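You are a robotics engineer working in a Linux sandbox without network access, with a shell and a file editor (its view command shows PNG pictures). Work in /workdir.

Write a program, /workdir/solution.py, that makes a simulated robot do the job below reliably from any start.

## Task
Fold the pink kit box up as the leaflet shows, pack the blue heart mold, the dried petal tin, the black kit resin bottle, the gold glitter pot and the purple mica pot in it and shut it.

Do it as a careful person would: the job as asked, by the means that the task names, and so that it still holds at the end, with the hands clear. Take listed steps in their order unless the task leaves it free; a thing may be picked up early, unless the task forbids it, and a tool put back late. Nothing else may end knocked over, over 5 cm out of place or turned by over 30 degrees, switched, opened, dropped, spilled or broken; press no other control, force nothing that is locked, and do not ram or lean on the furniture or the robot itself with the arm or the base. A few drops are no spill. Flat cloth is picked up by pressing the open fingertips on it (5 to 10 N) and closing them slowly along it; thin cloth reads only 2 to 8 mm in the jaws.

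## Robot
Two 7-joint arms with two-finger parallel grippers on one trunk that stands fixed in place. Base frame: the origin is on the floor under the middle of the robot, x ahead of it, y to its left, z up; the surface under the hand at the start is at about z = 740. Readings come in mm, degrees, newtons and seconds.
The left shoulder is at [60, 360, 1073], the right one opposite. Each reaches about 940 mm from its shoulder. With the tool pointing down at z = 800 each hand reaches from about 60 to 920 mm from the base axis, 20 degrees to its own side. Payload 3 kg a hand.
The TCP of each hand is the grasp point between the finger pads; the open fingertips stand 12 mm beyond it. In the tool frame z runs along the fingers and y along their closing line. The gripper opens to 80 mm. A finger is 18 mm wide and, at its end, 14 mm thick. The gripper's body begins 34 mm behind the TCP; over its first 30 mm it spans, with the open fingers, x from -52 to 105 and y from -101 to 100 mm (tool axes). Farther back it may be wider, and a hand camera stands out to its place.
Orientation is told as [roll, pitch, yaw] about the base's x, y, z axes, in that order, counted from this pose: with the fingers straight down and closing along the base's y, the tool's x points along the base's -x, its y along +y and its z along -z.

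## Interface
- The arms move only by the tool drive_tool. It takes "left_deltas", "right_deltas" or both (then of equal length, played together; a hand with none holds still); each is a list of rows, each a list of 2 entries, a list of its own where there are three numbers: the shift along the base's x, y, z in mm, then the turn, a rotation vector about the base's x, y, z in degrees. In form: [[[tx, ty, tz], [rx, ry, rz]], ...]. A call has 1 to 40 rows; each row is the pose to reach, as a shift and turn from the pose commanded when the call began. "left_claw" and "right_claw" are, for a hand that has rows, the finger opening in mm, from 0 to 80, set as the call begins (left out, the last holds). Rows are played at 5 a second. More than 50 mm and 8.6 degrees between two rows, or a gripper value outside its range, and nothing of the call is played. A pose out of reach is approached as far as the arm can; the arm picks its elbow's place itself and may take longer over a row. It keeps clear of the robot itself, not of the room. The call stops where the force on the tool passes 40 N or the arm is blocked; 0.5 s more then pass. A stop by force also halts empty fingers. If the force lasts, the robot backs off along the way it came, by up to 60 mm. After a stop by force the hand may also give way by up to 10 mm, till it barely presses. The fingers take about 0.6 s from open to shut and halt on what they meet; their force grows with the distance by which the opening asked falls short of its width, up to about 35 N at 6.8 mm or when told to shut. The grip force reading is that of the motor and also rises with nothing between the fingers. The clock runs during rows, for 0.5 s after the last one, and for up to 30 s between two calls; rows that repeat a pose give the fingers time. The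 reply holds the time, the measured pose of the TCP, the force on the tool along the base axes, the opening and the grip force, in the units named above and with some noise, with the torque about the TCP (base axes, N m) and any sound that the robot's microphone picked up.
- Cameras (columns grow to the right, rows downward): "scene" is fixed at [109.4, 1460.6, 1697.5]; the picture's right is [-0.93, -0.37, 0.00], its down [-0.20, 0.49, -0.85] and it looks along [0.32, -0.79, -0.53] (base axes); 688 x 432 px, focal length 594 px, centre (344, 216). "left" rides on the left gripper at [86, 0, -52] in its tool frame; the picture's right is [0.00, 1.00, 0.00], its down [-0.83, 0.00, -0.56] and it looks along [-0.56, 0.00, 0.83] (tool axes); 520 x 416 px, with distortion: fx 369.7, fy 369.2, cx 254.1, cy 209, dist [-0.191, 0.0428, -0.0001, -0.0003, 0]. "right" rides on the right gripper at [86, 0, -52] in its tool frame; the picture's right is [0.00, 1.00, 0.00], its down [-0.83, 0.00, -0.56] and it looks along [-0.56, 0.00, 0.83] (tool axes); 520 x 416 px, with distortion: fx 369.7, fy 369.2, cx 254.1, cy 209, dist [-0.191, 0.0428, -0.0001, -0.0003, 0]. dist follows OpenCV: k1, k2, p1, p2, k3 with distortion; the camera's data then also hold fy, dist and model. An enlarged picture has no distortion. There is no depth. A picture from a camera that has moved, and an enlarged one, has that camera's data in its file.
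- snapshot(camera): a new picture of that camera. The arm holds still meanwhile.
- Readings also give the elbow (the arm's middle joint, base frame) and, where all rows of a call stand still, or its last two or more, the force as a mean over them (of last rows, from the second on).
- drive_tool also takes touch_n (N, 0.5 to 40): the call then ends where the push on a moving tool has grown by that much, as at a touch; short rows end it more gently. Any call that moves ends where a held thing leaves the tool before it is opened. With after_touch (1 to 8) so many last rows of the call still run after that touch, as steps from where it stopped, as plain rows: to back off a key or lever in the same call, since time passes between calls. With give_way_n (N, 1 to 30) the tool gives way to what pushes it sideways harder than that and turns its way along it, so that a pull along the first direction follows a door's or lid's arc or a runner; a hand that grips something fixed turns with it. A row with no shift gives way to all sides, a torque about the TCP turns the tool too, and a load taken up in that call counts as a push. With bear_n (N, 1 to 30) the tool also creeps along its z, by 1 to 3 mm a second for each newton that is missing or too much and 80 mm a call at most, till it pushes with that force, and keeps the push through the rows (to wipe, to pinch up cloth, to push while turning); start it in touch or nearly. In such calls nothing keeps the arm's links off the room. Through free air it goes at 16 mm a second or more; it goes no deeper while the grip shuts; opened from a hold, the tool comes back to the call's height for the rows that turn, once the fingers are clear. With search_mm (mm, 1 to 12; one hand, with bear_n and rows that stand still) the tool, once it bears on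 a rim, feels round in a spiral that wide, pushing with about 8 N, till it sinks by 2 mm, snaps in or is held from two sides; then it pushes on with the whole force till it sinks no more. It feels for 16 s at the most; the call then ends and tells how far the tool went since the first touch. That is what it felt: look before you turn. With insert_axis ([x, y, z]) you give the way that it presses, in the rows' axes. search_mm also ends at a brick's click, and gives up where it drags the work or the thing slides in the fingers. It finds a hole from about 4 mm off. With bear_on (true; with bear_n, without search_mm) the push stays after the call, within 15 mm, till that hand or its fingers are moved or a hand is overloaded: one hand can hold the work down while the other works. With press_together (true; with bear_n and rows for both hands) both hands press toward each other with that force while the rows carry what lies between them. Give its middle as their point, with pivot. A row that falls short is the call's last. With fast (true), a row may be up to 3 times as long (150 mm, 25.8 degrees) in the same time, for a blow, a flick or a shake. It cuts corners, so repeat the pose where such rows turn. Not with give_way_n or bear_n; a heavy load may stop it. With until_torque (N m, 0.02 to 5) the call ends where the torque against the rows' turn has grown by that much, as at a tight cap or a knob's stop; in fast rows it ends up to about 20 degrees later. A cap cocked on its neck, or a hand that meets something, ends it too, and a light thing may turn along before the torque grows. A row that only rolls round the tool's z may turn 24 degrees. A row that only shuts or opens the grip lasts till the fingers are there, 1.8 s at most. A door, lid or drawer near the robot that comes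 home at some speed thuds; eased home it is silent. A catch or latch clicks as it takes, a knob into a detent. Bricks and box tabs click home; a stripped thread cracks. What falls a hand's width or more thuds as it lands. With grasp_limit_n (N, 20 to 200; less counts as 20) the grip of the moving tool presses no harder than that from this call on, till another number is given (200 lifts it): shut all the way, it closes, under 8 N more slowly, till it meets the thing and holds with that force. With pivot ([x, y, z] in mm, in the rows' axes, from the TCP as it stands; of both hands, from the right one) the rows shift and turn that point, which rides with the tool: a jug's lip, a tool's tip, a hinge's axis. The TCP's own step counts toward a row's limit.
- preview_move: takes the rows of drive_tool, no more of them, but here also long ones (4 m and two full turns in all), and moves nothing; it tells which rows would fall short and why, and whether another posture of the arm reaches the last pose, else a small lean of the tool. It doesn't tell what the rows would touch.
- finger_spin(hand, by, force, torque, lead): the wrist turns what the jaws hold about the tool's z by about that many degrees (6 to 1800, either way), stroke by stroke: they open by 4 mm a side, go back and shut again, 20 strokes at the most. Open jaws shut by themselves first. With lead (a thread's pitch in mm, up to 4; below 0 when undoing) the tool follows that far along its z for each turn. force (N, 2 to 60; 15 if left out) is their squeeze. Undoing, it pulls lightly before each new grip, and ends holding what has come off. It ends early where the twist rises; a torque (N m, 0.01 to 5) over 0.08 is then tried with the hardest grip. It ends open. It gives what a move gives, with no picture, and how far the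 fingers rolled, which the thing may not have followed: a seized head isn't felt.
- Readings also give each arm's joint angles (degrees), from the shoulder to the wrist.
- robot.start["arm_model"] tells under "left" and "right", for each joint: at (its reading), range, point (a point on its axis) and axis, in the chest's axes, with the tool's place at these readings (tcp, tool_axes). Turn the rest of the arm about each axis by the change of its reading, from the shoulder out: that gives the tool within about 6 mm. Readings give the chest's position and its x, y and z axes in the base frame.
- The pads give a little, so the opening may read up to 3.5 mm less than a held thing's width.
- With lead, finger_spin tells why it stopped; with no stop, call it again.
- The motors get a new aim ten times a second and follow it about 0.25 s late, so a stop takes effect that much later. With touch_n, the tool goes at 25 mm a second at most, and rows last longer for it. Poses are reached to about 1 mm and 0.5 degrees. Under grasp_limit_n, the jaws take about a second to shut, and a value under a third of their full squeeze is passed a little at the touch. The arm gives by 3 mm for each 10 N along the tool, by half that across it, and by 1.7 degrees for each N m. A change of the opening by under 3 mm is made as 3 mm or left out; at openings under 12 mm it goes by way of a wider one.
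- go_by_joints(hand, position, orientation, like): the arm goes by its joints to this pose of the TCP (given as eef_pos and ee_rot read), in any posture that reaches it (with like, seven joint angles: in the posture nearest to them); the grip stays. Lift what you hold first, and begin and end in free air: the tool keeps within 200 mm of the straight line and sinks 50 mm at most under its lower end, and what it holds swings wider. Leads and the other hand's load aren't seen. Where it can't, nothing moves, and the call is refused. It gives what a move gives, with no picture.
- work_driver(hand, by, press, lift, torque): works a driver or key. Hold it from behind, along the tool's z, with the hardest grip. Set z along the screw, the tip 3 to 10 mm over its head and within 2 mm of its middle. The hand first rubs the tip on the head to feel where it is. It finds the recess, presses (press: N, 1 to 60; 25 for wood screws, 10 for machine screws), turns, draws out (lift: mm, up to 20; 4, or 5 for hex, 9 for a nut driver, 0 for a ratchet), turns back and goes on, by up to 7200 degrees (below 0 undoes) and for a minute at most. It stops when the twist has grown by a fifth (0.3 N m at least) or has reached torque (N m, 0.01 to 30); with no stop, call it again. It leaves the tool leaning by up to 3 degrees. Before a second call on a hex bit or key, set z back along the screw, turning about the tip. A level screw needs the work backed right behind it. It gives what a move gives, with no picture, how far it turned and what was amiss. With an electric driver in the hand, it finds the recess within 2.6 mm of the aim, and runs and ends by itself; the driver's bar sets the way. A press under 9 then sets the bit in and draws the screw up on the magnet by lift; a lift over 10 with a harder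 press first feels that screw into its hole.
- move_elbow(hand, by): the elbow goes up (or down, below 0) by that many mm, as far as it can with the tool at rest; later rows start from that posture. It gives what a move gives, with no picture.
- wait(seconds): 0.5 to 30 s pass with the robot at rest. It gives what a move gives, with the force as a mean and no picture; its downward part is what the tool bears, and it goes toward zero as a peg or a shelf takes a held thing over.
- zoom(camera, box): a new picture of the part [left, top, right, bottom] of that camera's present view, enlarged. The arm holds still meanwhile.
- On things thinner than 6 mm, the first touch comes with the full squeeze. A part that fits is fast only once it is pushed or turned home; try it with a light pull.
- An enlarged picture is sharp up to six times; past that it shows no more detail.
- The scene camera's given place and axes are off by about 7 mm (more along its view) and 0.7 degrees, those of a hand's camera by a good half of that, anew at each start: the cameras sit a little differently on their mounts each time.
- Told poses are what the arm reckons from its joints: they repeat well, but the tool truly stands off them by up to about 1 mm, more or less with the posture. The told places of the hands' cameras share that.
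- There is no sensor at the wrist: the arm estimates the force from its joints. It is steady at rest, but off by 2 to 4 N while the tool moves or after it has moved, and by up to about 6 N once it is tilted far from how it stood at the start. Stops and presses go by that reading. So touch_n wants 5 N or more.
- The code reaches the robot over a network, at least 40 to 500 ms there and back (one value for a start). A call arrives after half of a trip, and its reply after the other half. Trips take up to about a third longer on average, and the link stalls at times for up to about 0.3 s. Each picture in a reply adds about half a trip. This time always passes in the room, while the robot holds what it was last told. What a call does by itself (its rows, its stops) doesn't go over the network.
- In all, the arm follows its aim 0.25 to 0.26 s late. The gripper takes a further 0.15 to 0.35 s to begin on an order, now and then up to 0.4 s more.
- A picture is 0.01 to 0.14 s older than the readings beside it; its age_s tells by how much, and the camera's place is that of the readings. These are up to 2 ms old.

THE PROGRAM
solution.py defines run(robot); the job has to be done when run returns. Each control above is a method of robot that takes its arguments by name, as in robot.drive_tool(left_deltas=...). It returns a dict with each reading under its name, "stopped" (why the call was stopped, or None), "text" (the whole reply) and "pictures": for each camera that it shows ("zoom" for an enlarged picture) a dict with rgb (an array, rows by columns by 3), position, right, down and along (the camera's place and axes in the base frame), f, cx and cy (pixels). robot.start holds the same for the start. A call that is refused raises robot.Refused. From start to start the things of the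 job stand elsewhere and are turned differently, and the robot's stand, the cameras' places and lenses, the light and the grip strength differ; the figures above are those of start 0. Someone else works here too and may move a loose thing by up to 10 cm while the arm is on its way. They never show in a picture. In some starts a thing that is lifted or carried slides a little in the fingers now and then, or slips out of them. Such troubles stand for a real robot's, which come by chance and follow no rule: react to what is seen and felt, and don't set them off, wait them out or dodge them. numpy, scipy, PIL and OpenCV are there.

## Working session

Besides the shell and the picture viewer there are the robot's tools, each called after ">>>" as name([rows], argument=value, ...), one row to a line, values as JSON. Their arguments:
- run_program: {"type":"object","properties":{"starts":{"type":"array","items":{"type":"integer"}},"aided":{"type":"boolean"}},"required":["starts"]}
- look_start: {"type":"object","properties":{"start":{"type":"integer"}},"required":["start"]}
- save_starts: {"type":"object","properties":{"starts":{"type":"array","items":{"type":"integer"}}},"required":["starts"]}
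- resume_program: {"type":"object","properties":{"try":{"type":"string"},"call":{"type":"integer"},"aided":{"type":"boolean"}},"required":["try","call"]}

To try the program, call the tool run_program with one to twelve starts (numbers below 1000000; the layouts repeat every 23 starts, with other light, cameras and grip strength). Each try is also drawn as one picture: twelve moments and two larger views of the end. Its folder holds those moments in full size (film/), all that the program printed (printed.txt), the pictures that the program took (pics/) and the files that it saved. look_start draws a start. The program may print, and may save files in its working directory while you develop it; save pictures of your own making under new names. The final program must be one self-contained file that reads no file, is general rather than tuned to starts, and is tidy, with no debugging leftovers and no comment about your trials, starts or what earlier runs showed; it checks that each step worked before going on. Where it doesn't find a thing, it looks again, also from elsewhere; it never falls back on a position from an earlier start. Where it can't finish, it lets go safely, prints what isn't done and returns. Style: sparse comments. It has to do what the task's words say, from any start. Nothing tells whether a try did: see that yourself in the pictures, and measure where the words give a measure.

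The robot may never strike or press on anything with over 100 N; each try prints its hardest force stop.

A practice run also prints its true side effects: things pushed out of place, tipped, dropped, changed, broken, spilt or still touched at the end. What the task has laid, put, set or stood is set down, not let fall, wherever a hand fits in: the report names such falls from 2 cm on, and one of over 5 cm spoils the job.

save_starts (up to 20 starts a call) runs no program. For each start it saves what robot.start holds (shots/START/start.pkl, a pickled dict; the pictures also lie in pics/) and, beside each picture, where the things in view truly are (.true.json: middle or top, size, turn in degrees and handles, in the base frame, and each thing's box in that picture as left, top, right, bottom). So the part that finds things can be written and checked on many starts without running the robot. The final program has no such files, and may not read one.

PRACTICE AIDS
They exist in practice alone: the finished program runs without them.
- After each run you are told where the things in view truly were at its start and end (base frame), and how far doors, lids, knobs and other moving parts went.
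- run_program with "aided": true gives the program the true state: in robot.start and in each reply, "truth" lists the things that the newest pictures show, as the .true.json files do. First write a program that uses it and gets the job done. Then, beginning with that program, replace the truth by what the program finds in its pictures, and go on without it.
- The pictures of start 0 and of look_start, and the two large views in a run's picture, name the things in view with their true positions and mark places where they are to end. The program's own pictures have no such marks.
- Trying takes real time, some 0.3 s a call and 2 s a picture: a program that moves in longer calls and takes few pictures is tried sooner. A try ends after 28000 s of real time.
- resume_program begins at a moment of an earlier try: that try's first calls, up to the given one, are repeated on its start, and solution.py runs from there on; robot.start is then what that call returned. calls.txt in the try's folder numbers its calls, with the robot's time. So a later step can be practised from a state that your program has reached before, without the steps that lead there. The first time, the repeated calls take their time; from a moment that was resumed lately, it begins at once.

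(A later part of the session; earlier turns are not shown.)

```bash
cd /workdir/src; cat d_job.py
```

```text
FOLDING_PLACE = Frame((595, 215, TABLE), -8)
PACKING_PLACE = Frame((598, 82, TABLE), -9)
RETREAT = Frame((590, 128, TABLE), -9)  # where the box is drawn when a good lies against it


class Grasp(namedtuple('Grasp', 'place twist offset spare')):
    """The fingers at a good that lies at `place`: turned by `twist` against it, `offset` aside of its middle
    and `spare` wider than it."""

    @property
    def frame(self):
        return Frame(self.place.point(self.offset * cos(self.twist), self.offset * sin(self.twist)),
                     self.place.yaw + self.twist)

    @property
    def width(self):
        return self.place.shape.length if self.twist % 180 else self.place.shape.width

    @property
    def opening(self):
        return min(80, self.width + self.spare)

    def pose(self, height):
        return self.frame.pose(0, 0, height)


class Job:
    def __init__(self, robot):
        self.arms = Arms(robot)
        self.eyes = Eyes(robot, self.arms)
        self.angle = self.eyes.angle
        self.attempt, self.gap, self.blocked, self.dropped, self.faults = 0, 90, [], set(), []

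    @property
    def box(self):
        return self.eyes.box

    def feel_table(self, hand, edge, out):
        """Sets the fingertips down beside the card; returns how much higher than reckoned the table is."""
        arms = self.arms
        rise = arms.land(hand, edge(out, 3))
        if rise is None:
            # The fingers are beyond the table's edge, so the top of the card has to tell its height.
            arms.go({hand: [edge(out, 42), edge(-32, 42), edge(-32, 18)]}, step=20, hold=0)
            rise = (arms.land(hand, edge(-32, 6)) or 0) + 0.3
            arms.go({hand: [edge(-32, 42), edge(out, 42), edge(out, 16)]}, step=20, hold=0)
            arms.go({hand: edge(out, 3 + rise)}, step=3, hold=2)
        return rise

    def crease(self, hand, edge, length, start, top):
        """Lifts a panel by its cut edge and folds it over to `top`, while the other hand pins the card.
        edge(r, z) is the pose with the fingers' leading lower edge r outside the hinge, z above the table."""
        arms = self.arms
        floor = 3 + (self.feel_table(hand, edge, length + 7) if start < 35 else 0)
        pressed = length - 7.5 - 1.5 * self.attempt
        arms.pin(OTHER[hand], 25)

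        def follow(points, **options):
            arms.go({hand: [edge(r, z + floor) for r, z in points]}, **options)

        def arc(radius, angles):
            return [((radius - a / 15) * cos(a), (radius - a / 15) * sin(a)) for a in angles]

        def behind(angles):
            return [((length - 6) * cos(a) + 1.5 * sin(a) - 3, 1.5 + (length - 6) * sin(a) - 1.5 * cos(a))
                    for a in angles]

        # The edge creeps off the fingertips as it rises, so a second pass takes it from below.
        path = []
        if start < 10:
            follow(arc(pressed, (0, 0, 0, 0, 3, 10, 20, 30, 40)), step=4, hold=0)
            path = [(length + 8, 22), (length + 8, 6)]
        if start < 35:
            path += [(length + 4, 2), (pressed - 2, 2)] + arc(pressed - 2, (3, 8, 18, 33))
        path += arc(length - 9.5, (55,)) + arc(length - 6, (78,))
        follow(path + behind(a for a in (90, 105, 120, 135, 145, 155, 165, 175) if a <= top), step=4)
        if top > 160:
            arms.bear(hand, 14)
        follow(behind(a for a in (160, 140, 120, 100) if a < top) + [(10, length + 15)], step=12, hold=0)

    def raise_side(self, side, hand):
        box, k, start = self.box, SIGN[hand], self.angle(('side', side))

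        def edge(r, z):
            return box.pose(side * (91.5 + FINGER + r), 58 * k, z, -90 * k, 0, 15 * k)

        self.arms.reach({hand: edge(60, 14 if start < 35 else 40),
                         OTHER[hand]: box.pose(-12 * side, -60 * k, 12, 0, 0, -15 * k)}, dict.fromkeys(HANDS, 0))
        self.crease(hand, edge, 52, start, 175)

    def slide_by_side(self, hand, goal):
        arms, box, k = self.arms, self.box, SIGN[hand]

        def wall(frame, x):
            return frame.pose(x, 58 * k, 30, -90 * k, 0, 15 * k)

        arms.go({OTHER[hand]: moved(arms.aim[OTHER[hand]], Y * -90 * k)}, hold=0)
        arms.reach({hand: wall(box, -91.5 - 40 * cos(self.angle(('side', -1))))}, {hand: 50})
        arms.go({hand: wall(box, -91.5)}, {hand: 0}, step=2, hold=3)
        arms.go({hand: wall(goal, -91.5)}, step=8, swing=2)
        arms.grip(hand, 40)

    def fold_ear(self, side, hand):
        arms, box, k, gap = self.arms, self.box, SIGN[hand], 56

        def pad(x, y, z):
            return box.pose(side * (x + gap / 2), k * y, z, -90 * k, 0, 15 * k)

        arms.reach({hand: pad(150, 120, 13), OTHER[hand]: box.pose(0, -102 * k, 12, 0, 0, -15 * k)},
                   {hand: gap, OTHER[hand]: 0})
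        arms.pin(OTHER[hand], 16)
        # Pushed low and far from its hinge, the ear does not tip the side wall over.
        sweep = [pad(91.5 - 47 * sin(a), 92 + 47 * cos(a), 12) for a in (-40, -20, 0, 20, 40, 60, 80)]
        arms.go({hand: sweep + [pad(46, 84, 16), pad(50, 68, 20), pad(53, 56, 21)]}, step=9)
        # The outer finger backs the side wall while the inner one presses the ear against it.
        # A back ear must stay past square, or it rides on the back wall and blocks it.
        squeezed = 9 if hand == 'left' else 19
        arms.go({hand: pad(93.5 - (squeezed + gap) / 2, 56, 21)}, {hand: squeezed}, step=8, hold=3)
        arms.go({hand: [pad(50, 56, 21), pad(50, 80, 22), pad(50, 90, 40), pad(50, 95, 70)]}, {hand: gap},
                step=12, hold=0)

    def reach_front(self, pose, width):
        self.arms.reach({'left': self.box.pose(-21, 55, 14, -31, 3, 14), 'right': pose}, {'left': 0, 'right': width})

    def crease_inner_wall(self):
        arms, box, deeper = self.arms, self.box, 1.5 * self.attempt

        def edge(r, z, lean=0):
            return box.pose(20, -139.5 - r, z, 0, 0, -lean, FINGER)

        def behind(a, lean, r=46):
            return edge(r * cos(a) + 1.5 * sin(a) - 3, 1.5 + r * sin(a) - 1.5 * cos(a), lean)

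        self.reach_front(edge(66.5, 13), 0)
        floor = arms.land('right', edge(64.5, 0)) or 0
        arms.pin('left')
        rise = [(50.5, 0)] * 4 + [(50.5, 2), (50, 10), (48.5, 20), (44.5, 30), (37.5, 38), (25.5, 42), (10.5, 45)]
        arms.go({'right': [edge(r - deeper, z + floor) for r, z in rise]}, step=3, hold=0)
        arms.go({'right': [behind(90, 5), behind(110, 10), behind(130, 14), behind(145, 15)]}, step=4, hold=2)
        arms.go({'right': [behind(120, 12, 50), behind(100, 10, 55), edge(10.5, 70, 10)]}, step=12, hold=0)

    def roll_front(self):
        arms, box, start = self.arms, self.box, self.angle('front')

        def pinch(a):
            lean = 10 - a / 5
            return box.pose(20, -86.5 - 53 * cos(a) - 33 * sin(lean), 1.5 + 53 * sin(a) + 33 * cos(lean), 0, 0, -lean)

        def pad(out, z, lean, width):
            return box.pose(20, -86.5 - out, z, 0, 0, -lean, -width / 2)

        def push(a):
            return pad(44 * cos(a), 1.5 + 44 * sin(a), 38, 80)

        if start > 80:
            arms.reach({'right': box.pose(20, -77, 15)}, {'right': 44})
            return self.latch()
        arms.clicks = 0
        if start < 18:
            self.reach_front(pinch(0), 60)
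            arms.pin('left')
            arms.grip('right', 0)
            arms.go({'right': [pinch(a) for a in (15, 30, 40, 50)]}, step=5)
        else:
            self.reach_front(pad(80, 60, 10, 80), 80)
            arms.pin('left')
        arms.go({'right': [pad(80, 60, 10, 80), pad(75, 25, 38, 80), pad(62, 13, 38, 80)]}, {'right': 80}, step=12)
        # The outer finger raises the front wall, no further than upright, where it would lever the ears;
        # the inner one rolls the inner wall down.
        arms.go({'right': [pad(44, 13, 38, 80)] + [push(a) for a in (25, 40, 55, 70, 80, 85)]},
                step=4, swing=3, hold=2)
        for stage in (3.5, 45, 38, 42), (3.5, 33, 35, 42), (3, 26, 28, 36), (2.5, 22, 20, 30), (2, 20, 15, 24):
            arms.go({'right': pad(*stage)}, {'right': stage[3]}, step=8, swing=3, hold=2)
        arms.lift('left')
        arms.go({'left': moved(arms.aim['left'], vec(0, 90, 20))}, hold=0)
        arms.go({'right': pad(2, 14, 0, 24)}, step=3, swing=3, hold=0)
        self.latch()

    def latch(self):
        """Squeezes the double wall. Rocking walks the tabs over the floor; letting go while pushing down
        sets them in their slots, with a click each."""
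        arms, box = self.arms, self.box
        for push in 0, 20, 28, 28, 28, 28:
            arms.go({'right': box.pose(20, -79, 15)}, {'right': 0}, step=3, hold=2)
            for _ in range(3):
                if arms.width('right') < 10.5:
                    break
                arms.go({'right': [box.pose(20, -80, 15, 0, 0, lean) for lean in (8, -8, -8, 3)]}, swing=3)
            arms.go({'right': box.pose(20, -82, 10, 0, 0, 3)}, step=1.5, hold=2)
            if push:
                arms.bear('right', push)
                arms.grip('right', 15, bear_n=push, insert_axis=[0, 0, -1])
            else:
                arms.grip('right', 15)
            if arms.clicks >= 2:
                break
        arms.grip('right', 70)

    def slide_by_front(self, goal, x=20, height=20):
        arms = self.arms
        arms.reach({'right': self.box.pose(x, -83, height)}, {'right': 40})
        arms.grip('right', 0)
        arms.go({'right': goal.pose(x, -83, height)}, step=10, swing=2)
        arms.grip('right', 40)

    def crease_on_lid(self, edge, length, start, top):
        self.arms.reach({'left': edge(length + 8, 14 if start < 35 else 36),
                         'right': self.box.pose(0, 178, 14, 90, 0, -20)}, dict.fromkeys(HANDS, 0))
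        self.crease('left', edge, length, start, top)

    def crease_wing(self, side):
        box = self.box
        self.crease_on_lid(lambda r, z: box.pose(side * (87 + FINGER + r), 258, z, -90, 0, 17),
                           44, self.angle(('wing', side)), 175)

    def crease_flap(self):
        """The flap keeps much of its spring: that is what holds the lid shut."""
        box = self.box
        self.crease_on_lid(lambda r, z: box.pose(0, 309.5 + r, z - 2.5, -90), 44.5, self.angle('flap'), 105)

    def raise_back(self):
        arms, box = self.arms, self.box

        def flap(a, rise=0, out=0):
            lean = 25 - 0.72 * a
            return box.pose(0, 86.5 + 212 * cos(a) + 24 * sin(lean) + out, 1.5 + 212 * sin(a) + 24 * cos(lean) + rise,
                            0, 0, lean)

        arms.reach({'left': flap(0, 0, 5), 'right': box.pose(-25, -83, 33, 0, -27)}, {'left': 70, 'right': 40})
        arms.go({'left': flap(0)}, dict.fromkeys(HANDS, 0), step=3, hold=3)
        # The empty box tips up at its rear; the arc rises with it, so that the lid stays taut and unbent.
        arc = [flap(a, min(26, a / 1.8)) for a in (10, 20, 30, 45, 60, 75, 85, 95, 95)]
        arms.go({'left': arc + [flap(80, 12), flap(65, 5), flap(52, 2)]}, step=12, swing=4)
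        arms.go(claws={'left': 60, 'right': 40}, hold=3)
        arms.go({h: moved(arms.aim[h], Z * 60) for h in HANDS}, hold=0)
        # Holding the box by its front wall draws the inner wall up a little, so it is pressed home again.
        arms.reach({'right': box.pose(0, -80, 66, 90)}, {'right': 0})
        arms.pin('right', 28)

    def room(self, good, grasp):
        """How far the open fingers of that grasp stay from the other goods and the box's walls."""
        frame = grasp.frame
        tips = np.array([frame.point(x, side * (grasp.opening / 2 + y))
                         for x in (-9, 0, 9) for side in (-1, 1) for y in (0, FINGER)])
        x, y, _ = self.box.local(tips).T
        between_ears = (abs(x) < 20) & (y > 0)
        return min(abs(self.beyond_walls(tips[~between_ears])).min(initial=99) - 12, self.spacing(good, tips))

    def beyond_walls(self, points):
        return (abs(self.box.local(points)[:, :2]) - (91.5, 85)).max(1)

    def spacing(self, good, points):
        """How far the points stay from the other goods that reach up past their level."""
        others = [place for other, place in self.eyes.goods.items() if other is not good] + self.blocked
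        return min((place.distance(points).min() for place in others
                    if place.origin[2] + place.shape.height > points[0, 2] + 6), default=99)

    def inset(self, place):
        """How far a good lies inside the part of the box that the lid's wings and flap leave free."""
        x, y, _ = self.box.local(place.rim()).T
        return min(80 - abs(x).max(), y.min() + 70, 80 - y.max())

    def packed(self, good):
        return good in self.eyes.goods and good not in self.dropped and self.inset(self.eyes.goods[good]) > 0

    def grasp(self, good):
        """The grasp with which the fingers have most room to take the good."""
        place = self.eyes.goods[good]
        shape = place.shape
        twists = [t for t in range(-540, 540, 15 if shape.is_round else 90) if -65 < place.yaw + t < 145]
        offsets = [offset for offset in (0, -10, 10, -20, 20) if abs(offset) <= shape.width / 2 * (not shape.is_round)]
        options = [Grasp(place, twist, offset, spare) for twist in twists for offset in offsets for spare in (24, 14, 8)]
        return max(options, key=lambda grasp: min(self.room(good, grasp), 5) + grasp.spare / 10
                   - abs(grasp.frame.yaw) / 60 - abs(grasp.offset) / 7 - 5 * (grasp.width > shape.width))

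    def slot(self, good, taken):
        """The grasp at the good's own place in the box or, if something lies in the way, at the nearest free one."""
        x, y, yaw = good.slot
        spots = [(x + dx, y + dy) for dx in range(-120, 121, 4) for dy in range(-120, 121, 4)
                 if abs(x + dx) < 60 and abs(y + dy) < 60]
        best, most = None, -np.inf
        for spot in sorted(spots, key=lambda spot: np.hypot(spot[0] - x, spot[1] - y)):
            for heading in yaw, 90 - yaw:
                place = Place(self.box.point(*spot, FLOOR), self.box.yaw + heading - taken.twist, taken.place.shape)
                grasp = taken._replace(place=place, spare=7)
                margin = min(self.inset(place), self.spacing(good, place.rim()), self.room(good, grasp) + 1)
                if margin > 3:
                    return grasp
                if margin > most:
                    best, most = grasp, margin
        return best

    def pick(self, good):
        """Returns the grasp with which the good is held, or None."""
        arms, eyes = self.arms, self.eyes
        for widely in True, False:
            grasp = self.grasp(good)
            over = grasp.pose(115 if widely else max(42, TABLE + 66 - grasp.place.origin[2]))
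            arms.go({'right': [at_least(arms.aim['right'], over[0][2]), over]}, {'right': grasp.opening}, step=40, hold=2)
            if not eyes.look_at(good, widely):
                # From here the walls may hide a fallen good, so the last sighting stands.
                if good not in self.dropped or widely and not eyes.inside(grasp.place.origin):
                    return None
                eyes.goods[good] = grasp.place
        grasp = self.grasp(good)
        if self.room(good, grasp) < -1 and not all(map(self.packed, GOODS[GOODS.index(good) + 1:])):
            raise GiveUp(f'packing the {good.name}, which is hemmed in')
        arms.go({'right': at_least(grasp.pose(8), arms.aim['right'][0][2])}, {'right': grasp.opening})
        arms.go({'right': grasp.pose(8)}, step=5, touch_n=9)
        if arms.pose('right')[0][2] < grasp.pose(12)[0][2]:
            width = arms.grip('right', 0, grasp_limit_n=28)
            for shape in grasp.place.shape, *eyes.shapes[good]:
                held = grasp._replace(place=Place(grasp.place.origin, grasp.place.yaw, shape))
                if abs(width - held.width) < 5:
                    return held
            arms.grip('right', grasp.opening)
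        return None

    def set_down(self, good, grasp):
        """Carries the good there and lets it go if it stands at the right height. Returns whether the hand is empty."""
        arms, high = self.arms, TABLE + 92
        if not arms.go({'right': [at_least(arms.aim['right'], high), at_least(grasp.pose(8), high)]}, carrying=True):
            arms.go({'right': grasp.pose(5.5)}, step=4, touch_n=8, carrying=True)
        if arms.grip('right', 0) < grasp.width - 8:
            print(f'The {good.name} slipped out of the fingers.')
            self.dropped.add(good)
            self.eyes.shapes[good] = good.shapes
        elif arms.pose('right')[0][2] > grasp.pose(19)[0][2]:
            return False
        else:
            arms.grip('right', arms.width('right') + 8)
            self.dropped.discard(good)
            self.eyes.goods[good], self.eyes.shapes[good] = grasp.place, [grasp.place.shape]
        return True

    def against_box(self, place):
        return not self.eyes.inside(place.origin) and self.beyond_walls(place.rim()).min() < 22

    def pack(self, good):
        eyes = self.eyes
        found = good in eyes.goods or eyes.search(good, max(0, self.attempt - 1))
        # A good that is nowhere to be seen may lean on a wall.
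        if (not found or self.against_box(eyes.goods[good])) and np.linalg.norm(self.box.origin - RETREAT.origin) > 20:
            x = 45 if found and self.box.local(eyes.goods[good].origin)[0] < 0 else -45
            eyes.goods.clear()
            return self.slide(partial(self.slide_by_front, x=x, height=33), RETREAT, 60)
        taken = found and self.pick(good)
        eyes.goods.pop(good, None)
        if taken:
            slot, empty = self.slot(good, taken), False
            with suppress(Jam):
                empty = self.set_down(good, slot)
            if not empty:
                self.blocked += [slot.place] * self.attempt
                if not self.set_down(good, taken):
                    self.let_go()

    def shut(self):
        arms, box = self.arms, self.box

        def on_lid(back, lid, along, lean, width=80):
            """The front finger on the lid's outer face, that far from its hinge."""
            total = back + lid
            off = 1.5 + FINGER * max(0, sin(total + lean))
            y = 86.5 + 53.2 * cos(back) + along * cos(total) + off * sin(total)
            z = 1.5 + 53.2 * sin(back) + along * sin(total) - off * cos(total)
            return box.pose(0, y, z, 0, 0, lean, -width / 2)

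        def astride(gap):
            """The rear finger on the back wall, the front one on the lid."""
            leans = np.arange(0, 80, 0.1)
            clear = np.minimum(*[(2 - span * cos(leans)) * sin(gap) + (span * sin(leans) - 12.7) * cos(gap)
                                 for span in (80, 80 + FINGER)])
            return box.pose(0, 88.5, 42, 0, 0, leans[np.argmax(clear > 1.5)], 40)

        def before(y, z, lean=40):
            return box.pose(0, y, z, 90, 0, -lean)

        if self.gap < 25:
            arms.reach({'left': astride(self.gap + 8)}, {'left': 80})
        else:
            back, lid = self.angle('back'), self.angle('lid')
            # Under a low lid the hand opens less, to keep its rear finger off the table.
            width = np.clip((on_lid(back, lid, 140, 50, 0)[0][2] - TABLE - 17) / sin(50) - FINGER, 0, 80)
            start = on_lid(back, lid, 140, 50, width)
            under = moved(start, box.axes @ vec(0, 60, 0))
            arms.go({'left': [at_least(moved(arms.aim['left'], Y * 60), TABLE + 230), at_least(under, TABLE + 230)]},
                    step=45, swing=8, hold=0)
            arms.reach({'left': under, 'right': before(-108, 35, 30)}, {'left': width, 'right': 0})
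            # The back wall has to stand before the lid comes down, or the wings land on the ears. So the
            # finger draws the lid outward as it raises it, and then pushes it over from near its hinge.
            arms.go({'left': [start, on_lid(45, 20, 140, 50, width)], 'right': before(-99, 35, 30)},
                    step=10, swing=4, hold=0)
            arms.go({'left': [on_lid(60, 22, 138, 50), on_lid(80, 26, 135, 48)]}, {'left': 80}, step=10, swing=4, hold=0)
            arms.go({'left': [on_lid(78, 28, 95, 44), on_lid(78, 28, 55, 42)]}, step=10, swing=4, hold=0)
            arms.go({'left': on_lid(86, 38, 58, 42)}, step=6, swing=3, hold=0)
            arms.go({'left': [on_lid(88, 47, 62, 46), astride(37)]}, step=5, swing=3)
            arms.go({'right': [before(-130, 60), before(-135, 105)]})
            arms.go({'left': [astride(28), astride(19)]}, step=6, swing=3)
            arms.go({'right': [before(-105, 98), before(-95, 87), before(-85, 78), before(-76, 72)]}, step=5, hold=2)
            arms.go({'left': astride(11)}, step=4, swing=2)
            arms.go({'right': [before(-100, 80), before(-150, 130)]}, step=15)
        arms.go({'left': [astride(5), astride(-1)]}, step=3, swing=2, hold=2)
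        arms.go({'left': moved(astride(10), box.axes @ vec(0, 10, 10))}, step=20, hold=0)

    def check_lid(self):
        self.gap = self.eyes.lid_gap()
        if self.gap >= 25:
            self.eyes.track(60, {'back': 35, 'lid': 35, 'flap': 54}, distance=380)

    def let_go(self):
        """Loosens what the hands grip or straddle, so that they can be lifted without it."""
        arms = self.arms
        claws = {hand: min(80, arms.width(hand) + 22) for hand in HANDS
                 if 11 < arms.width(hand) < 70 or arms.width(hand) > 1 and arms.last[hand + '_gripper_force'] > 5}
        if claws:
            arms.go(claws=claws, hold=3)

    def until(self, what, done, step, look, attempts=4, stops=3, prepare=None):
        """Repeats a step, with a look after it, until it is done. Tries that are stopped count apart."""
        attempt = stop = 0
        while not done():
            if attempt == attempts or stop == stops:
                raise GiveUp(what)
            if prepare:
                prepare()
            self.attempt = attempt
            try:
                step()
                attempt += 1
            except Jam as jam:
                print(f'Stopped while {what}: {jam}')
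                stop += 1
                self.let_go()
            look()

    def slide(self, step, goal, y=0, slack=15):
        def there():
            return np.linalg.norm(self.box.origin - goal.origin) < slack and abs(self.box.yaw - goal.yaw) < slack / 3.5

        self.until('moving the box', there, partial(step, goal), partial(self.eyes.track, y, place=goal))

    def fold(self, what, step, folds, done, prepare=None, y=0, distance=320):
        """Does a step that should leave the hinges at `folds`. `done` is a test, or the least fold of the first."""
        look = partial(self.eyes.track, y, folds, distance=distance)
        test = done if callable(done) else lambda: self.angle(next(iter(folds))) > done
        self.until(what, test, step, look, stops=9, prepare=prepare)

    def fold_side(self, side, hand, prepare=None):
        folds = {('side', side): 88, ('ear', side, -1): -38, ('ear', side, 1): -38}
        self.fold('raising a side wall', partial(self.raise_side, side, hand), folds, 76, prepare)

    def fold_tray(self):
        self.eyes.find_blank()
        first = 'left' if self.box.yaw < 5 else 'right'
        self.fold_side(-1, first)
        self.slide(partial(self.slide_by_side, first), FOLDING_PLACE)
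        recentre = partial(self.slide, partial(self.slide_by_side, 'left'), FOLDING_PLACE, slack=28)
        self.fold_side(1, 'left', recentre)
        for hand, rest in ('left', 92), ('right', 82):
            for side in 1, -1:
                self.fold('folding an ear in', partial(self.fold_ear, side, hand), {('ear', side, SIGN[hand]): rest},
                          rest - 9, recentre)
        self.fold('creasing the inner wall', self.crease_inner_wall, {'top': 66, 'inner': 7},
                  lambda: self.angle('top') + self.angle('inner') > 50, recentre, -30)
        rolled = {'front': 89.5, 'top': 83, 'inner': 96, ('ear', -1, -1): 90, ('ear', 1, -1): 90}
        try:
            self.fold('latching the inner wall', self.roll_front, rolled,
                      lambda: self.angle('front') > 80 and self.arms.clicks >= 2, recentre)
        except GiveUp as failure:
            if self.angle('front') < 80:
                raise
            self.faults.append(f'{failure}: it stands, but its tabs were not heard to click')
        self.eyes.fix({**rolled, ('side', -1): 89, ('side', 1): 89})

    def fold_lid(self):
        fold = partial(self.fold, prepare=partial(self.slide, self.slide_by_front, PACKING_PLACE, 130), y=130)
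        for side in 1, -1:
            fold('folding a wing', partial(self.crease_wing, side), {('wing', side): 95}, 85)
        fold('folding the flap', self.crease_flap, {'flap': 57}, 38)
        self.fold('raising the back wall', self.raise_back, {'back': 30, 'lid': 4, 'flap': 47},
                  lambda: self.angle('back') + self.angle('lid') > 12, y=60, distance=360)

    def pack_all(self):
        for last_round in False, True:
            for good in GOODS:
                try:
                    self.until(f'packing the {good.name}', partial(self.packed, good), partial(self.pack, good),
                               self.eyes.look_into_box, 3 if last_round else 6)
                except GiveUp as failure:
                    self.faults += [str(failure)] * last_round

    def shut_up(self):
        self.eyes.track(60, distance=360)
        self.until('shutting the lid', lambda: self.gap < 3, self.shut, self.check_lid)


def run(robot):
    job = Job(robot)
    try:
        job.fold_tray()
        job.fold_lid()
        job.pack_all()
        job.shut_up()
    except (GiveUp, Jam) as failure:
        job.faults.append(f'{failure}, and all that follows it')
        with suppress(Jam):
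            job.let_go()
            job.arms.lift(*HANDS, height=TABLE + 200)
    for fault in job.faults:
        print('Not done:', fault)
```

```bash
cd /workdir; cat mk.sh; cat src/a_arms.py; cat src/b_model.py
```

```text
#!/bin/bash
cd /workdir; (cd src; cat "$@") > solution.py; python3 -m py_compile solution.py
"""Folds the pink kit box, packs the five kit goods in it and shuts it.

Lengths are in mm and angles in degrees. The box frame has its origin under the middle of the
box's floor, y toward the lid and z up.
"""
import re
from collections import namedtuple
from contextlib import suppress
from functools import partial

import cv2
import numpy as np
from scipy.spatial.transform import Rotation

HANDS = ('left', 'right')
OTHER = {'left': 'right', 'right': 'left'}
SIGN = {'left': 1, 'right': -1}
X, Y, Z = np.eye(3)
TOOL_DOWN = np.diag([-1.0, 1.0, -1.0])
TABLE = 740.0
TIP = 12.0  # from the TCP to the fingertips
FINGER = 13.3  # thickness of a fingertip


class Jam(Exception):
    """A move ended at the force limit, was blocked or was refused."""


class GiveUp(Exception):
    """A step failed in all its attempts."""


def vec(*values):
    return np.array(values, float)


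def unit(v):
    return v / np.linalg.norm(v, axis=-1, keepdims=True)


def cos(angle):
    return np.cos(np.radians(angle))


def sin(angle):
    return np.sin(np.radians(angle))


def turn(axis, angle):
    x, y, z = axis
    k = np.array([[0, -z, y], [z, 0, -x], [-y, x, 0]], float)
    return np.eye(3) + sin(angle) * k + (1 - cos(angle)) * k @ k


def to_rotvec(matrix):
    return Rotation.from_matrix(matrix).as_rotvec(degrees=True)


def from_rotvec(rotvec):
    return Rotation.from_rotvec(rotvec, degrees=True).as_matrix()


def moved(pose, shift):
    return pose[0] + shift, pose[1]


def at_least(pose, height):
    return moved(pose, Z * max(0, height - pose[0][2]))


class Frame:
    """A level frame: that of the box, or of a thing to be grasped."""

    def __init__(self, origin, yaw):
        self.origin, self.yaw, self.axes = np.array(origin, float), yaw, turn(Z, yaw)

    def point(self, x, y, z=0):
        return self.origin + self.axes @ vec(x, y, z)

    def local(self, point):
        return (point - self.origin) @ self.axes

    def pose(self, x, y, z, yaw=0, lean_x=0, lean_y=0, aside=0):
        """Tool pose that puts the fingertips' middle, or the point `aside` of it along the closing
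        line, at x, y, z. The hand leans toward +x and +y by the given angles."""
        axes = self.axes @ turn(Y, lean_x) @ turn(X, -lean_y) @ turn(Z, yaw) @ TOOL_DOWN
        return self.point(x, y, z) - TIP * axes[:, 2] - aside * axes[:, 1], axes


class Arms:
    """Moves the hands through absolute poses (position, axes)."""

    def __init__(self, robot):
        self.robot, self.last, self.clicks, self.aim = robot, robot.start, 0, {}
        self.sync(*HANDS)

    def pose(self, hand):
        tilt = Rotation.from_euler('xyz', self.last[hand + '_ee_rot'], degrees=True).as_matrix()
        return vec(*self.last[hand + '_eef_pos']), tilt @ TOOL_DOWN

    def force(self, hand):
        return vec(*self.last[hand + '_wrist_force'])

    def width(self, hand):
        return self.last[hand + '_width']

    def sync(self, *hands):
        for hand in hands:
            self.aim[hand] = self.pose(hand)

    def rows(self, paths, step, swing):
        """Cuts the paths into rows; the hands pass their n-th poses together."""
        length = max(map(len, paths.values()))
        paths = {h: [self.aim[h], *p] + p[-1:] * (length - len(p)) for h, p in paths.items()}
        rows = {h: [] for h in paths}
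        for i in range(length):
            legs = {h: (p[i + 1][0] - p[i][0], to_rotvec(p[i + 1][1] @ p[i][1].T)) for h, p in paths.items()}
            size = max(max(np.linalg.norm(s) / step, np.linalg.norm(r) / swing) for s, r in legs.values())
            count = max(1, int(np.ceil(size - 1e-6)))
            for hand, (shift, rotvec) in legs.items():
                position, axes = paths[hand][i]
                rows[hand] += [(position + shift * f, from_rotvec(rotvec * f) @ axes)
                               for f in np.arange(1, count + 1) / count]
        return rows

    def drive(self, rows, claws, options):
        request = dict(options, **{hand + '_claw': float(width) for hand, width in claws.items()})
        for hand, poses in rows.items():
            position, axes = self.aim[hand]
            request[hand + '_deltas'] = [[(p - position).tolist(), to_rotvec(a @ axes.T).tolist()] for p, a in poses]
        try:
            self.last = self.robot.drive_tool(**request)
        except self.robot.Refused as refusal:
            raise Jam(str(refusal))
        self.clicks += sum(line.count('click') for line in self.last['text'].splitlines() if 'heard' in line)
        self.aim.update({hand: poses[-1] for hand, poses in rows.items()})
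        return self.last['stopped']

    def go(self, paths=None, claws=None, step=30, swing=7, hold=1, carrying=False, **options):
        """Plays a pose or a list of poses for each hand. Returns why it stopped early, or None."""
        claws = claws or {}
        paths = {h: p if isinstance(p, list) else [p] for h, p in (paths or {}).items()}
        paths.update({h: [self.aim[h]] for h in claws if h not in paths})
        rows = {h: r + r[-1:] * hold for h, r in self.rows(paths, step, swing).items()}
        done, resumed = 0, 0
        while done < len(next(iter(rows.values()))):
            stop = self.drive({h: r[done:done + 40] for h, r in rows.items()}, claws, options)
            short = any(np.linalg.norm(self.pose(h)[0] - self.aim[h][0]) > 14 for h in rows)
            if stop or short or 'bear_n' in options:
                self.sync(*rows)
            if not stop:
                done += 40
            elif 'held thing left' in stop:
                # Card that passes between open fingers also counts as leaving them.
                resumed += 1
                if carrying or resumed > 8:
                    return stop
                row = re.search(r'row (\d+)', self.last['text'])
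                done += max(0, int(row.group(1)) - 2) if row else 0
            elif 'as much as was asked' in stop:
                return stop
            else:
                self.sync(*HANDS)
                raise Jam(stop)
        return None

    def grip(self, hand, width, **options):
        self.go(claws={hand: width}, hold=3, **options)
        return self.width(hand)

    def reach(self, targets, claws=None, height=TABLE + 125):
        """Brings the hands over their targets and down on them, each from its own side."""
        paths = {}
        for hand, target in targets.items():
            wide = moved(target, Y * 25 * SIGN[hand])
            paths[hand] = [at_least(self.aim[hand], height), at_least(wide, height), moved(target, Z * 25), target]
        self.go(paths, claws, step=45, swing=8, hold=2)
        self.sync(*targets)

    def lift(self, *hands, height=TABLE + 125):
        """Draws the hands straight up."""
        if any(self.aim[hand][0][2] < height - 5 for hand in hands):
            self.go({hand: at_least(self.aim[hand], height) for hand in hands}, hold=0)
            self.sync(*hands)

    def withdraw(self, targets):
        """Lifts the hands off the work, opens them and brings them to poses in free air."""
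        self.lift(*targets)
        paths = {h: [at_least(moved(self.aim[h], Y * 25 * SIGN[h]), TABLE + 170), pose] for h, pose in targets.items()}
        self.go(paths, dict.fromkeys(targets, 80), step=45, swing=8, hold=2)
        for hand in targets:
            self.untwist(hand)
        self.sync(*targets)

    def untwist(self, hand):
        """Over many moves the first and third joints wind up against each other; this unwinds them."""
        joints = list(self.last[hand + '_joint angles'])
        if abs(joints[2]) > 55:
            joints[0], joints[2], joints[4] = joints[0] + joints[2], 0, 0
            with suppress(self.robot.Refused):
                self.last = self.robot.go_by_joints(hand=hand, position=self.last[hand + '_eef_pos'],
                                                    orientation=self.last[hand + '_ee_rot'], like=joints)

    def land(self, hand, pose):
        """Feels for a surface at a pose that should just touch it; returns how much higher it is, or None."""
        self.go({hand: moved(pose, Z * 4)}, step=4)
        with suppress(Jam):
            if not self.go({hand: moved(pose, Z * -5.5)}, step=1, hold=1, touch_n=5):
                return None
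        return self.pose(hand)[0][2] - pose[0][2] + 0.2

    def bear(self, hand, force, **options):
        self.go({hand: self.aim[hand]}, hold=5, bear_n=force, insert_axis=[0, 0, -1], **options)

    def pin(self, hand, force=24):
        """Sets the fingertips down on the card and leaves them pressing on it."""
        self.go({hand: moved(self.aim[hand], Z * -20)}, step=3, hold=0, touch_n=6)
        self.bear(hand, force, bear_on=True)


def blank():
    """The panels of the flat blank, parents first: name, parent, point on the hinge, way outward, outline."""

    def both_ways(*half):
        return [*half, *[(-x, y) for x, y in half[::-1]]]

    def flipped(outline, x, y=1):
        return [(x * px, y * py) for px, py in outline]

    side = [(91.5, -83), (143.5, -83), (143.5, 83), (91.5, 83)]
    ear = [(94, 83), (141.5, 83), (141.5, 123), (131.5, 143), (94, 143)]
    wing = [(87, 294), (130.8, 277), (130.8, 194), (121.7, 175.5), (112.7, 162.4), (103.6, 152.3), (95, 147.5), (87, 145.7)]
    panels = [
        ('floor', None, (0, 0), X, both_ways((91.5, -86.5), (91.5, 86.5))),
        ('front', 'floor', (0, -86.5), -Y, both_ways((91.5, -86.5), (91.5, -139.5))),
        ('top', 'front', (0, -139.5), -Y, both_ways((88, -139.5), (88, -146.2))),
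        ('inner', 'top', (0, -146.2), -Y, both_ways((88, -146.2), (85.5, -197), (68, -197), (68, -200), (33, -200),
                                                    (33, -197))),
        ('back', 'floor', (0, 86.5), Y, both_ways((90, 86.5), (90, 139.7))),
        ('lid', 'back', (0, 139.7), Y, both_ways((87, 139.7), (87, 300.5))),
        ('flap', 'lid', (0, 300.5), Y, both_ways((81.5, 300.5), (70, 344.8)))]
    for s in -1, 1:
        panels.append((('side', s), 'floor', (91.5 * s, 0), X * s, flipped(side, s)))
        panels += [(('ear', s, e), ('side', s), (0, 83 * e), Y * e, flipped(ear, s, e)) for e in (-1, 1)]
        panels.append((('wing', s), 'lid', (87 * s, 0), X * s, flipped(wing, s)))
    return panels


class Card:
    """The box as hinged panels. A state holds x, y and yaw of the box, then the fold of each hinge."""

    def __init__(self):
        names, parents, hinges, outward, outlines = zip(*blank())
        self.index = {name: i + 2 for i, name in enumerate(names) if i}
        self.parents = [p and names.index(p) for p in parents]
        self.hinges, self.hinge_axes = np.c_[hinges, np.zeros(len(names))], np.cross(outward, Z)
        self.bounds = np.zeros((len(names), 3, 8))
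        samples = []
        for i, outline in enumerate(outlines):
            corners = np.float32(outline)
            hull = cv2.convexHull(corners)[:, 0]
            for j, (start, _, out) in enumerate(self.edges(hull)):
                self.bounds[i, :, j] = *out, -out @ start
            for start, end, out in self.edges(corners):
                count = int(np.linalg.norm(end - start) / 6)
                samples += [(i, *(start + (end - start) * (k + 0.5) / count), 0, *out, 0) for k in range(count)]
        samples = np.array(samples)
        self.panel, self.points, self.out = samples[:, 0].astype(int), samples[:, 1:4], samples[:, 4:]
        self.cut = ~self.within(np.repeat((self.points + self.out)[None], len(names), 0)).any(0)

    @staticmethod
    def edges(corners):
        way = np.sign(cv2.contourArea(corners, oriented=True))
        return [(a, b, way * unit(vec(b[1] - a[1], a[0] - b[0]))) for a, b in zip(corners, np.roll(corners, -1, 0))]

    def within(self, points):
        return (points[..., :2] @ self.bounds[:, :2] + self.bounds[:, 2:] <= 0).all(-1)

    def place(self, state):
        """Rotation and shift of each panel's middle plane."""
        turns, shifts = [turn(Z, state[2])], [vec(state[0], state[1], TABLE + 1.5)]
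        for parent, hinge, axis, fold in zip(self.parents[1:], self.hinges[1:], self.hinge_axes[1:], state[3:]):
            turns.append(turns[parent] @ turn(axis, fold))
            shifts.append(shifts[parent] + (turns[parent] - turns[-1]) @ hinge)
        return np.array(turns), np.array(shifts)

    def spots(self, state, ids, flat):
        turns, shifts = self.place(state)
        return np.einsum('nij,nj->ni', turns[self.panel[ids]], flat) + shifts[self.panel[ids]]

    def outline(self, state, picture):
        """The edge samples at which the picture should change from pink to something else."""
        turns, shifts = self.place(state)
        eye, own = picture.camera()[0], turns[self.panel]
        eyes = np.einsum('pji,pj->pi', turns, eye - shifts)
        facing = np.sign(eyes[self.panel, 2:]) * Z * 1.5

        def world(flat):
            return np.einsum('nij,nj->ni', own, flat) + shifts[self.panel]

        def hits(flat):
            """How far along the lines of sight to these points they first meet another panel."""
            rays = (world(flat) - eye) @ turns
            far = -eyes[:, 2:] / np.where(rays[..., 2] == 0, 1e-9, rays[..., 2])
            met = self.within(eyes[:, None] + far[..., None] * rays) & (far > 0)
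            met[self.panel, np.arange(len(flat))] = False
            return np.where(met, far, np.inf).min(0)

        flat = self.points + facing
        at = picture.project(world(flat))
        along = picture.project(world(flat + np.cross(self.out, Z))) - at
        inward = picture.project(world(flat - 3 * self.out)) - at
        normal = unit(along[:, ::-1] * (1, -1) + 1e-9)
        depth = (normal * inward).sum(1)
        normal *= -np.sign(depth)[:, None]
        cut_face = ((picture.project(world(flat - 2 * facing)) - at) * normal).sum(1)
        beyond = hits(self.points + 4 * self.out)
        seen = picture.shows(at) & (abs(depth) > 0.6) & (hits(flat - 3 * self.out) > 1) & (beyond > 0.99)
        ids = np.flatnonzero(seen & (np.isinf(beyond) | self.cut & (cut_face > 1.3)))
        return Outline(ids, flat[ids], at[ids], normal[ids], np.minimum(np.linalg.norm(along[ids], axis=1), 1))


Outline = namedtuple('Outline', 'ids flat at normal weight')


class Picture:
    """A hand camera's picture. `mount` is that camera's shift and turn off its told place."""

    def __init__(self, data, mount):
        self.data, self.mount, self.rgb = data, mount, data['rgb'].astype(np.float32)
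        red, green, blue = cv2.split(self.rgb)
        pink = red + blue - 2 * green
        # Overexposure and glare make the card pale, but leave it brighter than the table.
        blown = np.clip((red - 245) / 8, 0, 1) * np.clip((blue - 190) / 20, 0, 1)
        pink += blown * np.maximum(0, 0.17 * green - pink) + 0.2 * np.clip(blue - 130, 0, 70)
        self.pink = {scale: cv2.GaussianBlur(pink, (0, 0), 0.8 * scale) for scale in (1, 2, 4, 7)}

    def camera(self):
        axes = np.c_[self.data['right'], self.data['down'], self.data['along']]
        return self.data['position'] + axes @ self.mount[:3], axes @ from_rotvec(self.mount[3:])

    def project(self, points):
        position, axes = self.camera()
        local = (points - position) @ axes
        flat = np.clip(local[..., :2] / np.maximum(local[..., 2:], 1), -2, 2)
        square = (flat ** 2).sum(-1, keepdims=True)
        k1, k2 = self.data['dist'][:2]
        focal, centre = (self.data['f'], self.data['fy']), (self.data['cx'] - 0.5, self.data['cy'] - 0.5)
        return flat * (1 + square * (k1 + k2 * square)) * focal + centre

    def shows(self, at):
        """Whether the pixels lie in the picture and clear of the open fingers."""
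        x, y = at[..., 0] / self.rgb.shape[1] - 0.5, at[..., 1] / self.rgb.shape[0] - 0.5
        return (abs(x) < 0.49) & (abs(y) < 0.49) & ~((abs(x + 0.01) > 0.2) & (y > 0.22))

    @staticmethod
    def read(image, at):
        return cv2.remap(image, np.float32(at).reshape(-1, *at.shape[-2:]), None, cv2.INTER_LINEAR,
                         borderMode=cv2.BORDER_REPLICATE).reshape(*at.shape[:-1], *image.shape[2:])

    def contrast(self, at, normal, scale):
        """From 0 to 1, how clearly the pink ends at these pixels."""
        step = self.read(self.pink[scale], at - normal * 1.6 * scale) - self.read(self.pink[scale], at + normal * 1.4 * scale)
        return np.clip(step / 16 - 0.15, 0, 1)


class Fit:
    """Fits the card to pictures."""

    def __init__(self, card, pictures, state):
        self.card, self.pictures, self.state = card, pictures, np.array(state, float)

    def outlines(self, state):
        outlines = [(picture, self.card.outline(state, picture)) for picture in self.pictures]
        return [(picture, outline) for picture, outline in outlines if len(outline.ids)]

    def evidence(self, state, scale=1):
        """For each panel, how much of its outline should be seen and how much of that is."""
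        count = len(self.card.parents)
        due, found = np.zeros(count), np.zeros(count)
        for picture, outline in self.outlines(state):
            panel = self.card.panel[outline.ids]
            due += np.bincount(panel, outline.weight, count)
            found += np.bincount(panel, outline.weight * picture.contrast(outline.at, outline.normal, scale), count)
        return due, found

    def score(self, state, scale=1):
        due, found = self.evidence(state, scale)
        return (found ** 2 / (due + 2) - 0.1 * due).sum()

    def quality(self):
        due, found = self.evidence(self.state, 2)
        return found.sum() / (due.sum() + 10)

    def search_place(self, reach, turning, scale):
        """Tries the box at all places within that reach and turn."""
        steps = np.arange(-reach, reach + 1, 1.6 * scale)
        shifts = np.stack(np.meshgrid(steps, steps, [0]), -1).reshape(-1, 1, 3)
        yaws = np.arange(-turning, turning + 0.1, 0.45 * scale)
        scores, centre = np.zeros((len(yaws), len(shifts))), vec(*self.state[:2], 0)
        for picture, outline in self.outlines(self.state):
            few = slice(None, None, 1 + scale // 2)
            spots = self.card.spots(self.state, outline.ids[few], outline.flat[few]) - centre
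            for i, yaw in enumerate(yaws):
                at = picture.project(spots @ turn(Z, yaw).T + centre + shifts)
                normal = outline.normal[few] @ turn(Z, -yaw)[:2, :2].T
                scores[i] += (picture.contrast(at, normal, scale) * picture.shows(at)) @ outline.weight[few]
        i, j = np.unravel_index(scores.argmax(), scores.shape)
        self.state[:3] += shifts[j, 0] + Z * yaws[i]

    def scan(self, way, angles, scale=2):
        """Tries folds of the first hinge in `way`; the others follow it by their given shares."""
        change = np.zeros(len(self.state))
        change[[self.card.index[name] for name in way]] = list(way.values())
        steps = np.r_[0, angles - self.state[self.card.index[next(iter(way))]]]
        scores = [self.score(self.state + change * step, scale) - 0.01 * abs(step) for step in steps]
        self.state += change * steps[np.argmax(scores)]

    def settle(self, moved, loose):
        """Searches the folds of the moved hinges, and of loose ones whose panels are not where they were."""
        for _ in range(2):
            for name in loose:
                due, found = np.array(self.evidence(self.state, 2))[:, self.card.index[name] - 2]
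                if name in moved or due > 5 and found < 0.4 * due:
                    self.scan({name: 1}, np.arange(-70 if 'ear' in name else 0, 125, 2.5))
                    if name == 'back':
                        self.scan({'back': 1, 'lid': -1}, np.arange(0, 90, 2.5))
            self.refine([name for name in loose if self.state[self.card.index[name]]])

    def refine(self, hinges=(), mounts=(), scales=(2, 2, 1, 1)):
        """Moves the box, the named hinges and the given camera mounts onto the nearest edges."""
        slots = [(self.state, i) for i in (0, 1, 2, *[self.card.index[name] for name in hinges])]
        slots += [(mount, i) for mount in mounts for i in range(6)]
        spread = vec(20, 20, 10, *[3] * len(hinges), *[3, 3, 3, 0.35, 0.35, 0.35] * len(mounts))
        for scale in scales:
            matches = [(p, o, *self.nearest_edges(p, o, scale)) for p, o in self.outlines(self.state)]
            if not matches:
                return

            def misses():
                return np.concatenate([((p.project(self.card.spots(self.state, o.ids, o.flat)) - o.at) * o.normal).sum(1)
                                       - offset for p, o, offset, _ in matches])

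            miss, slopes = misses(), []
            for values, i in slots:
                values[i] += 0.05
                slopes.append((misses() - miss) / 0.05)
                values[i] -= 0.05
            slopes, trust = np.array(slopes).T, np.concatenate([o.weight * sure for _, o, _, sure in matches])
            drift = vec(*[0 if values is self.state else values[i] for values, i in slots])
            change = np.zeros(len(slots))
            for soft in 3, 1.5, 0.8, 0.8:
                weighted = slopes.T * (trust / (1 + ((miss + slopes @ change) / (soft * scale)) ** 2))
                change = np.linalg.solve(weighted @ slopes + np.diag(spread ** -2.0), -weighted @ miss - drift / spread ** 2)
            for (values, i), step in zip(slots, change):
                values[i] += step

    @staticmethod
    def nearest_edges(picture, outline, scale):
        """How far out along its normal each sample meets the end of the pink, and how sure that is."""
        across = np.arange(-5, 5.1, 0.5) * scale
        tangent = outline.normal[:, ::-1] * (1, -1)
        lines = outline.at[:, None] + across[:, None] * outline.normal[:, None]
        profile = np.mean([picture.read(picture.pink[scale], lines + k * tangent[:, None]) for k in (-2, 0, 2)], 0)
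        fall = profile[:, :-4] - profile[:, 4:]
        across = across[2:-2]
        best = (fall * np.exp(-(across / (4 * scale)) ** 2))[:, 1:-1].argmax(1) + 1
        before, peak, after = (fall[np.arange(len(best)), best + k] for k in (-1, 0, 1))
        between = np.clip((after - before) / np.maximum(2 * (2 * peak - before - after), 1e-3), -1, 1)
        return across[best] + between * 0.5 * scale, np.clip(peak / 10 - 0.4, 0, 1)
```

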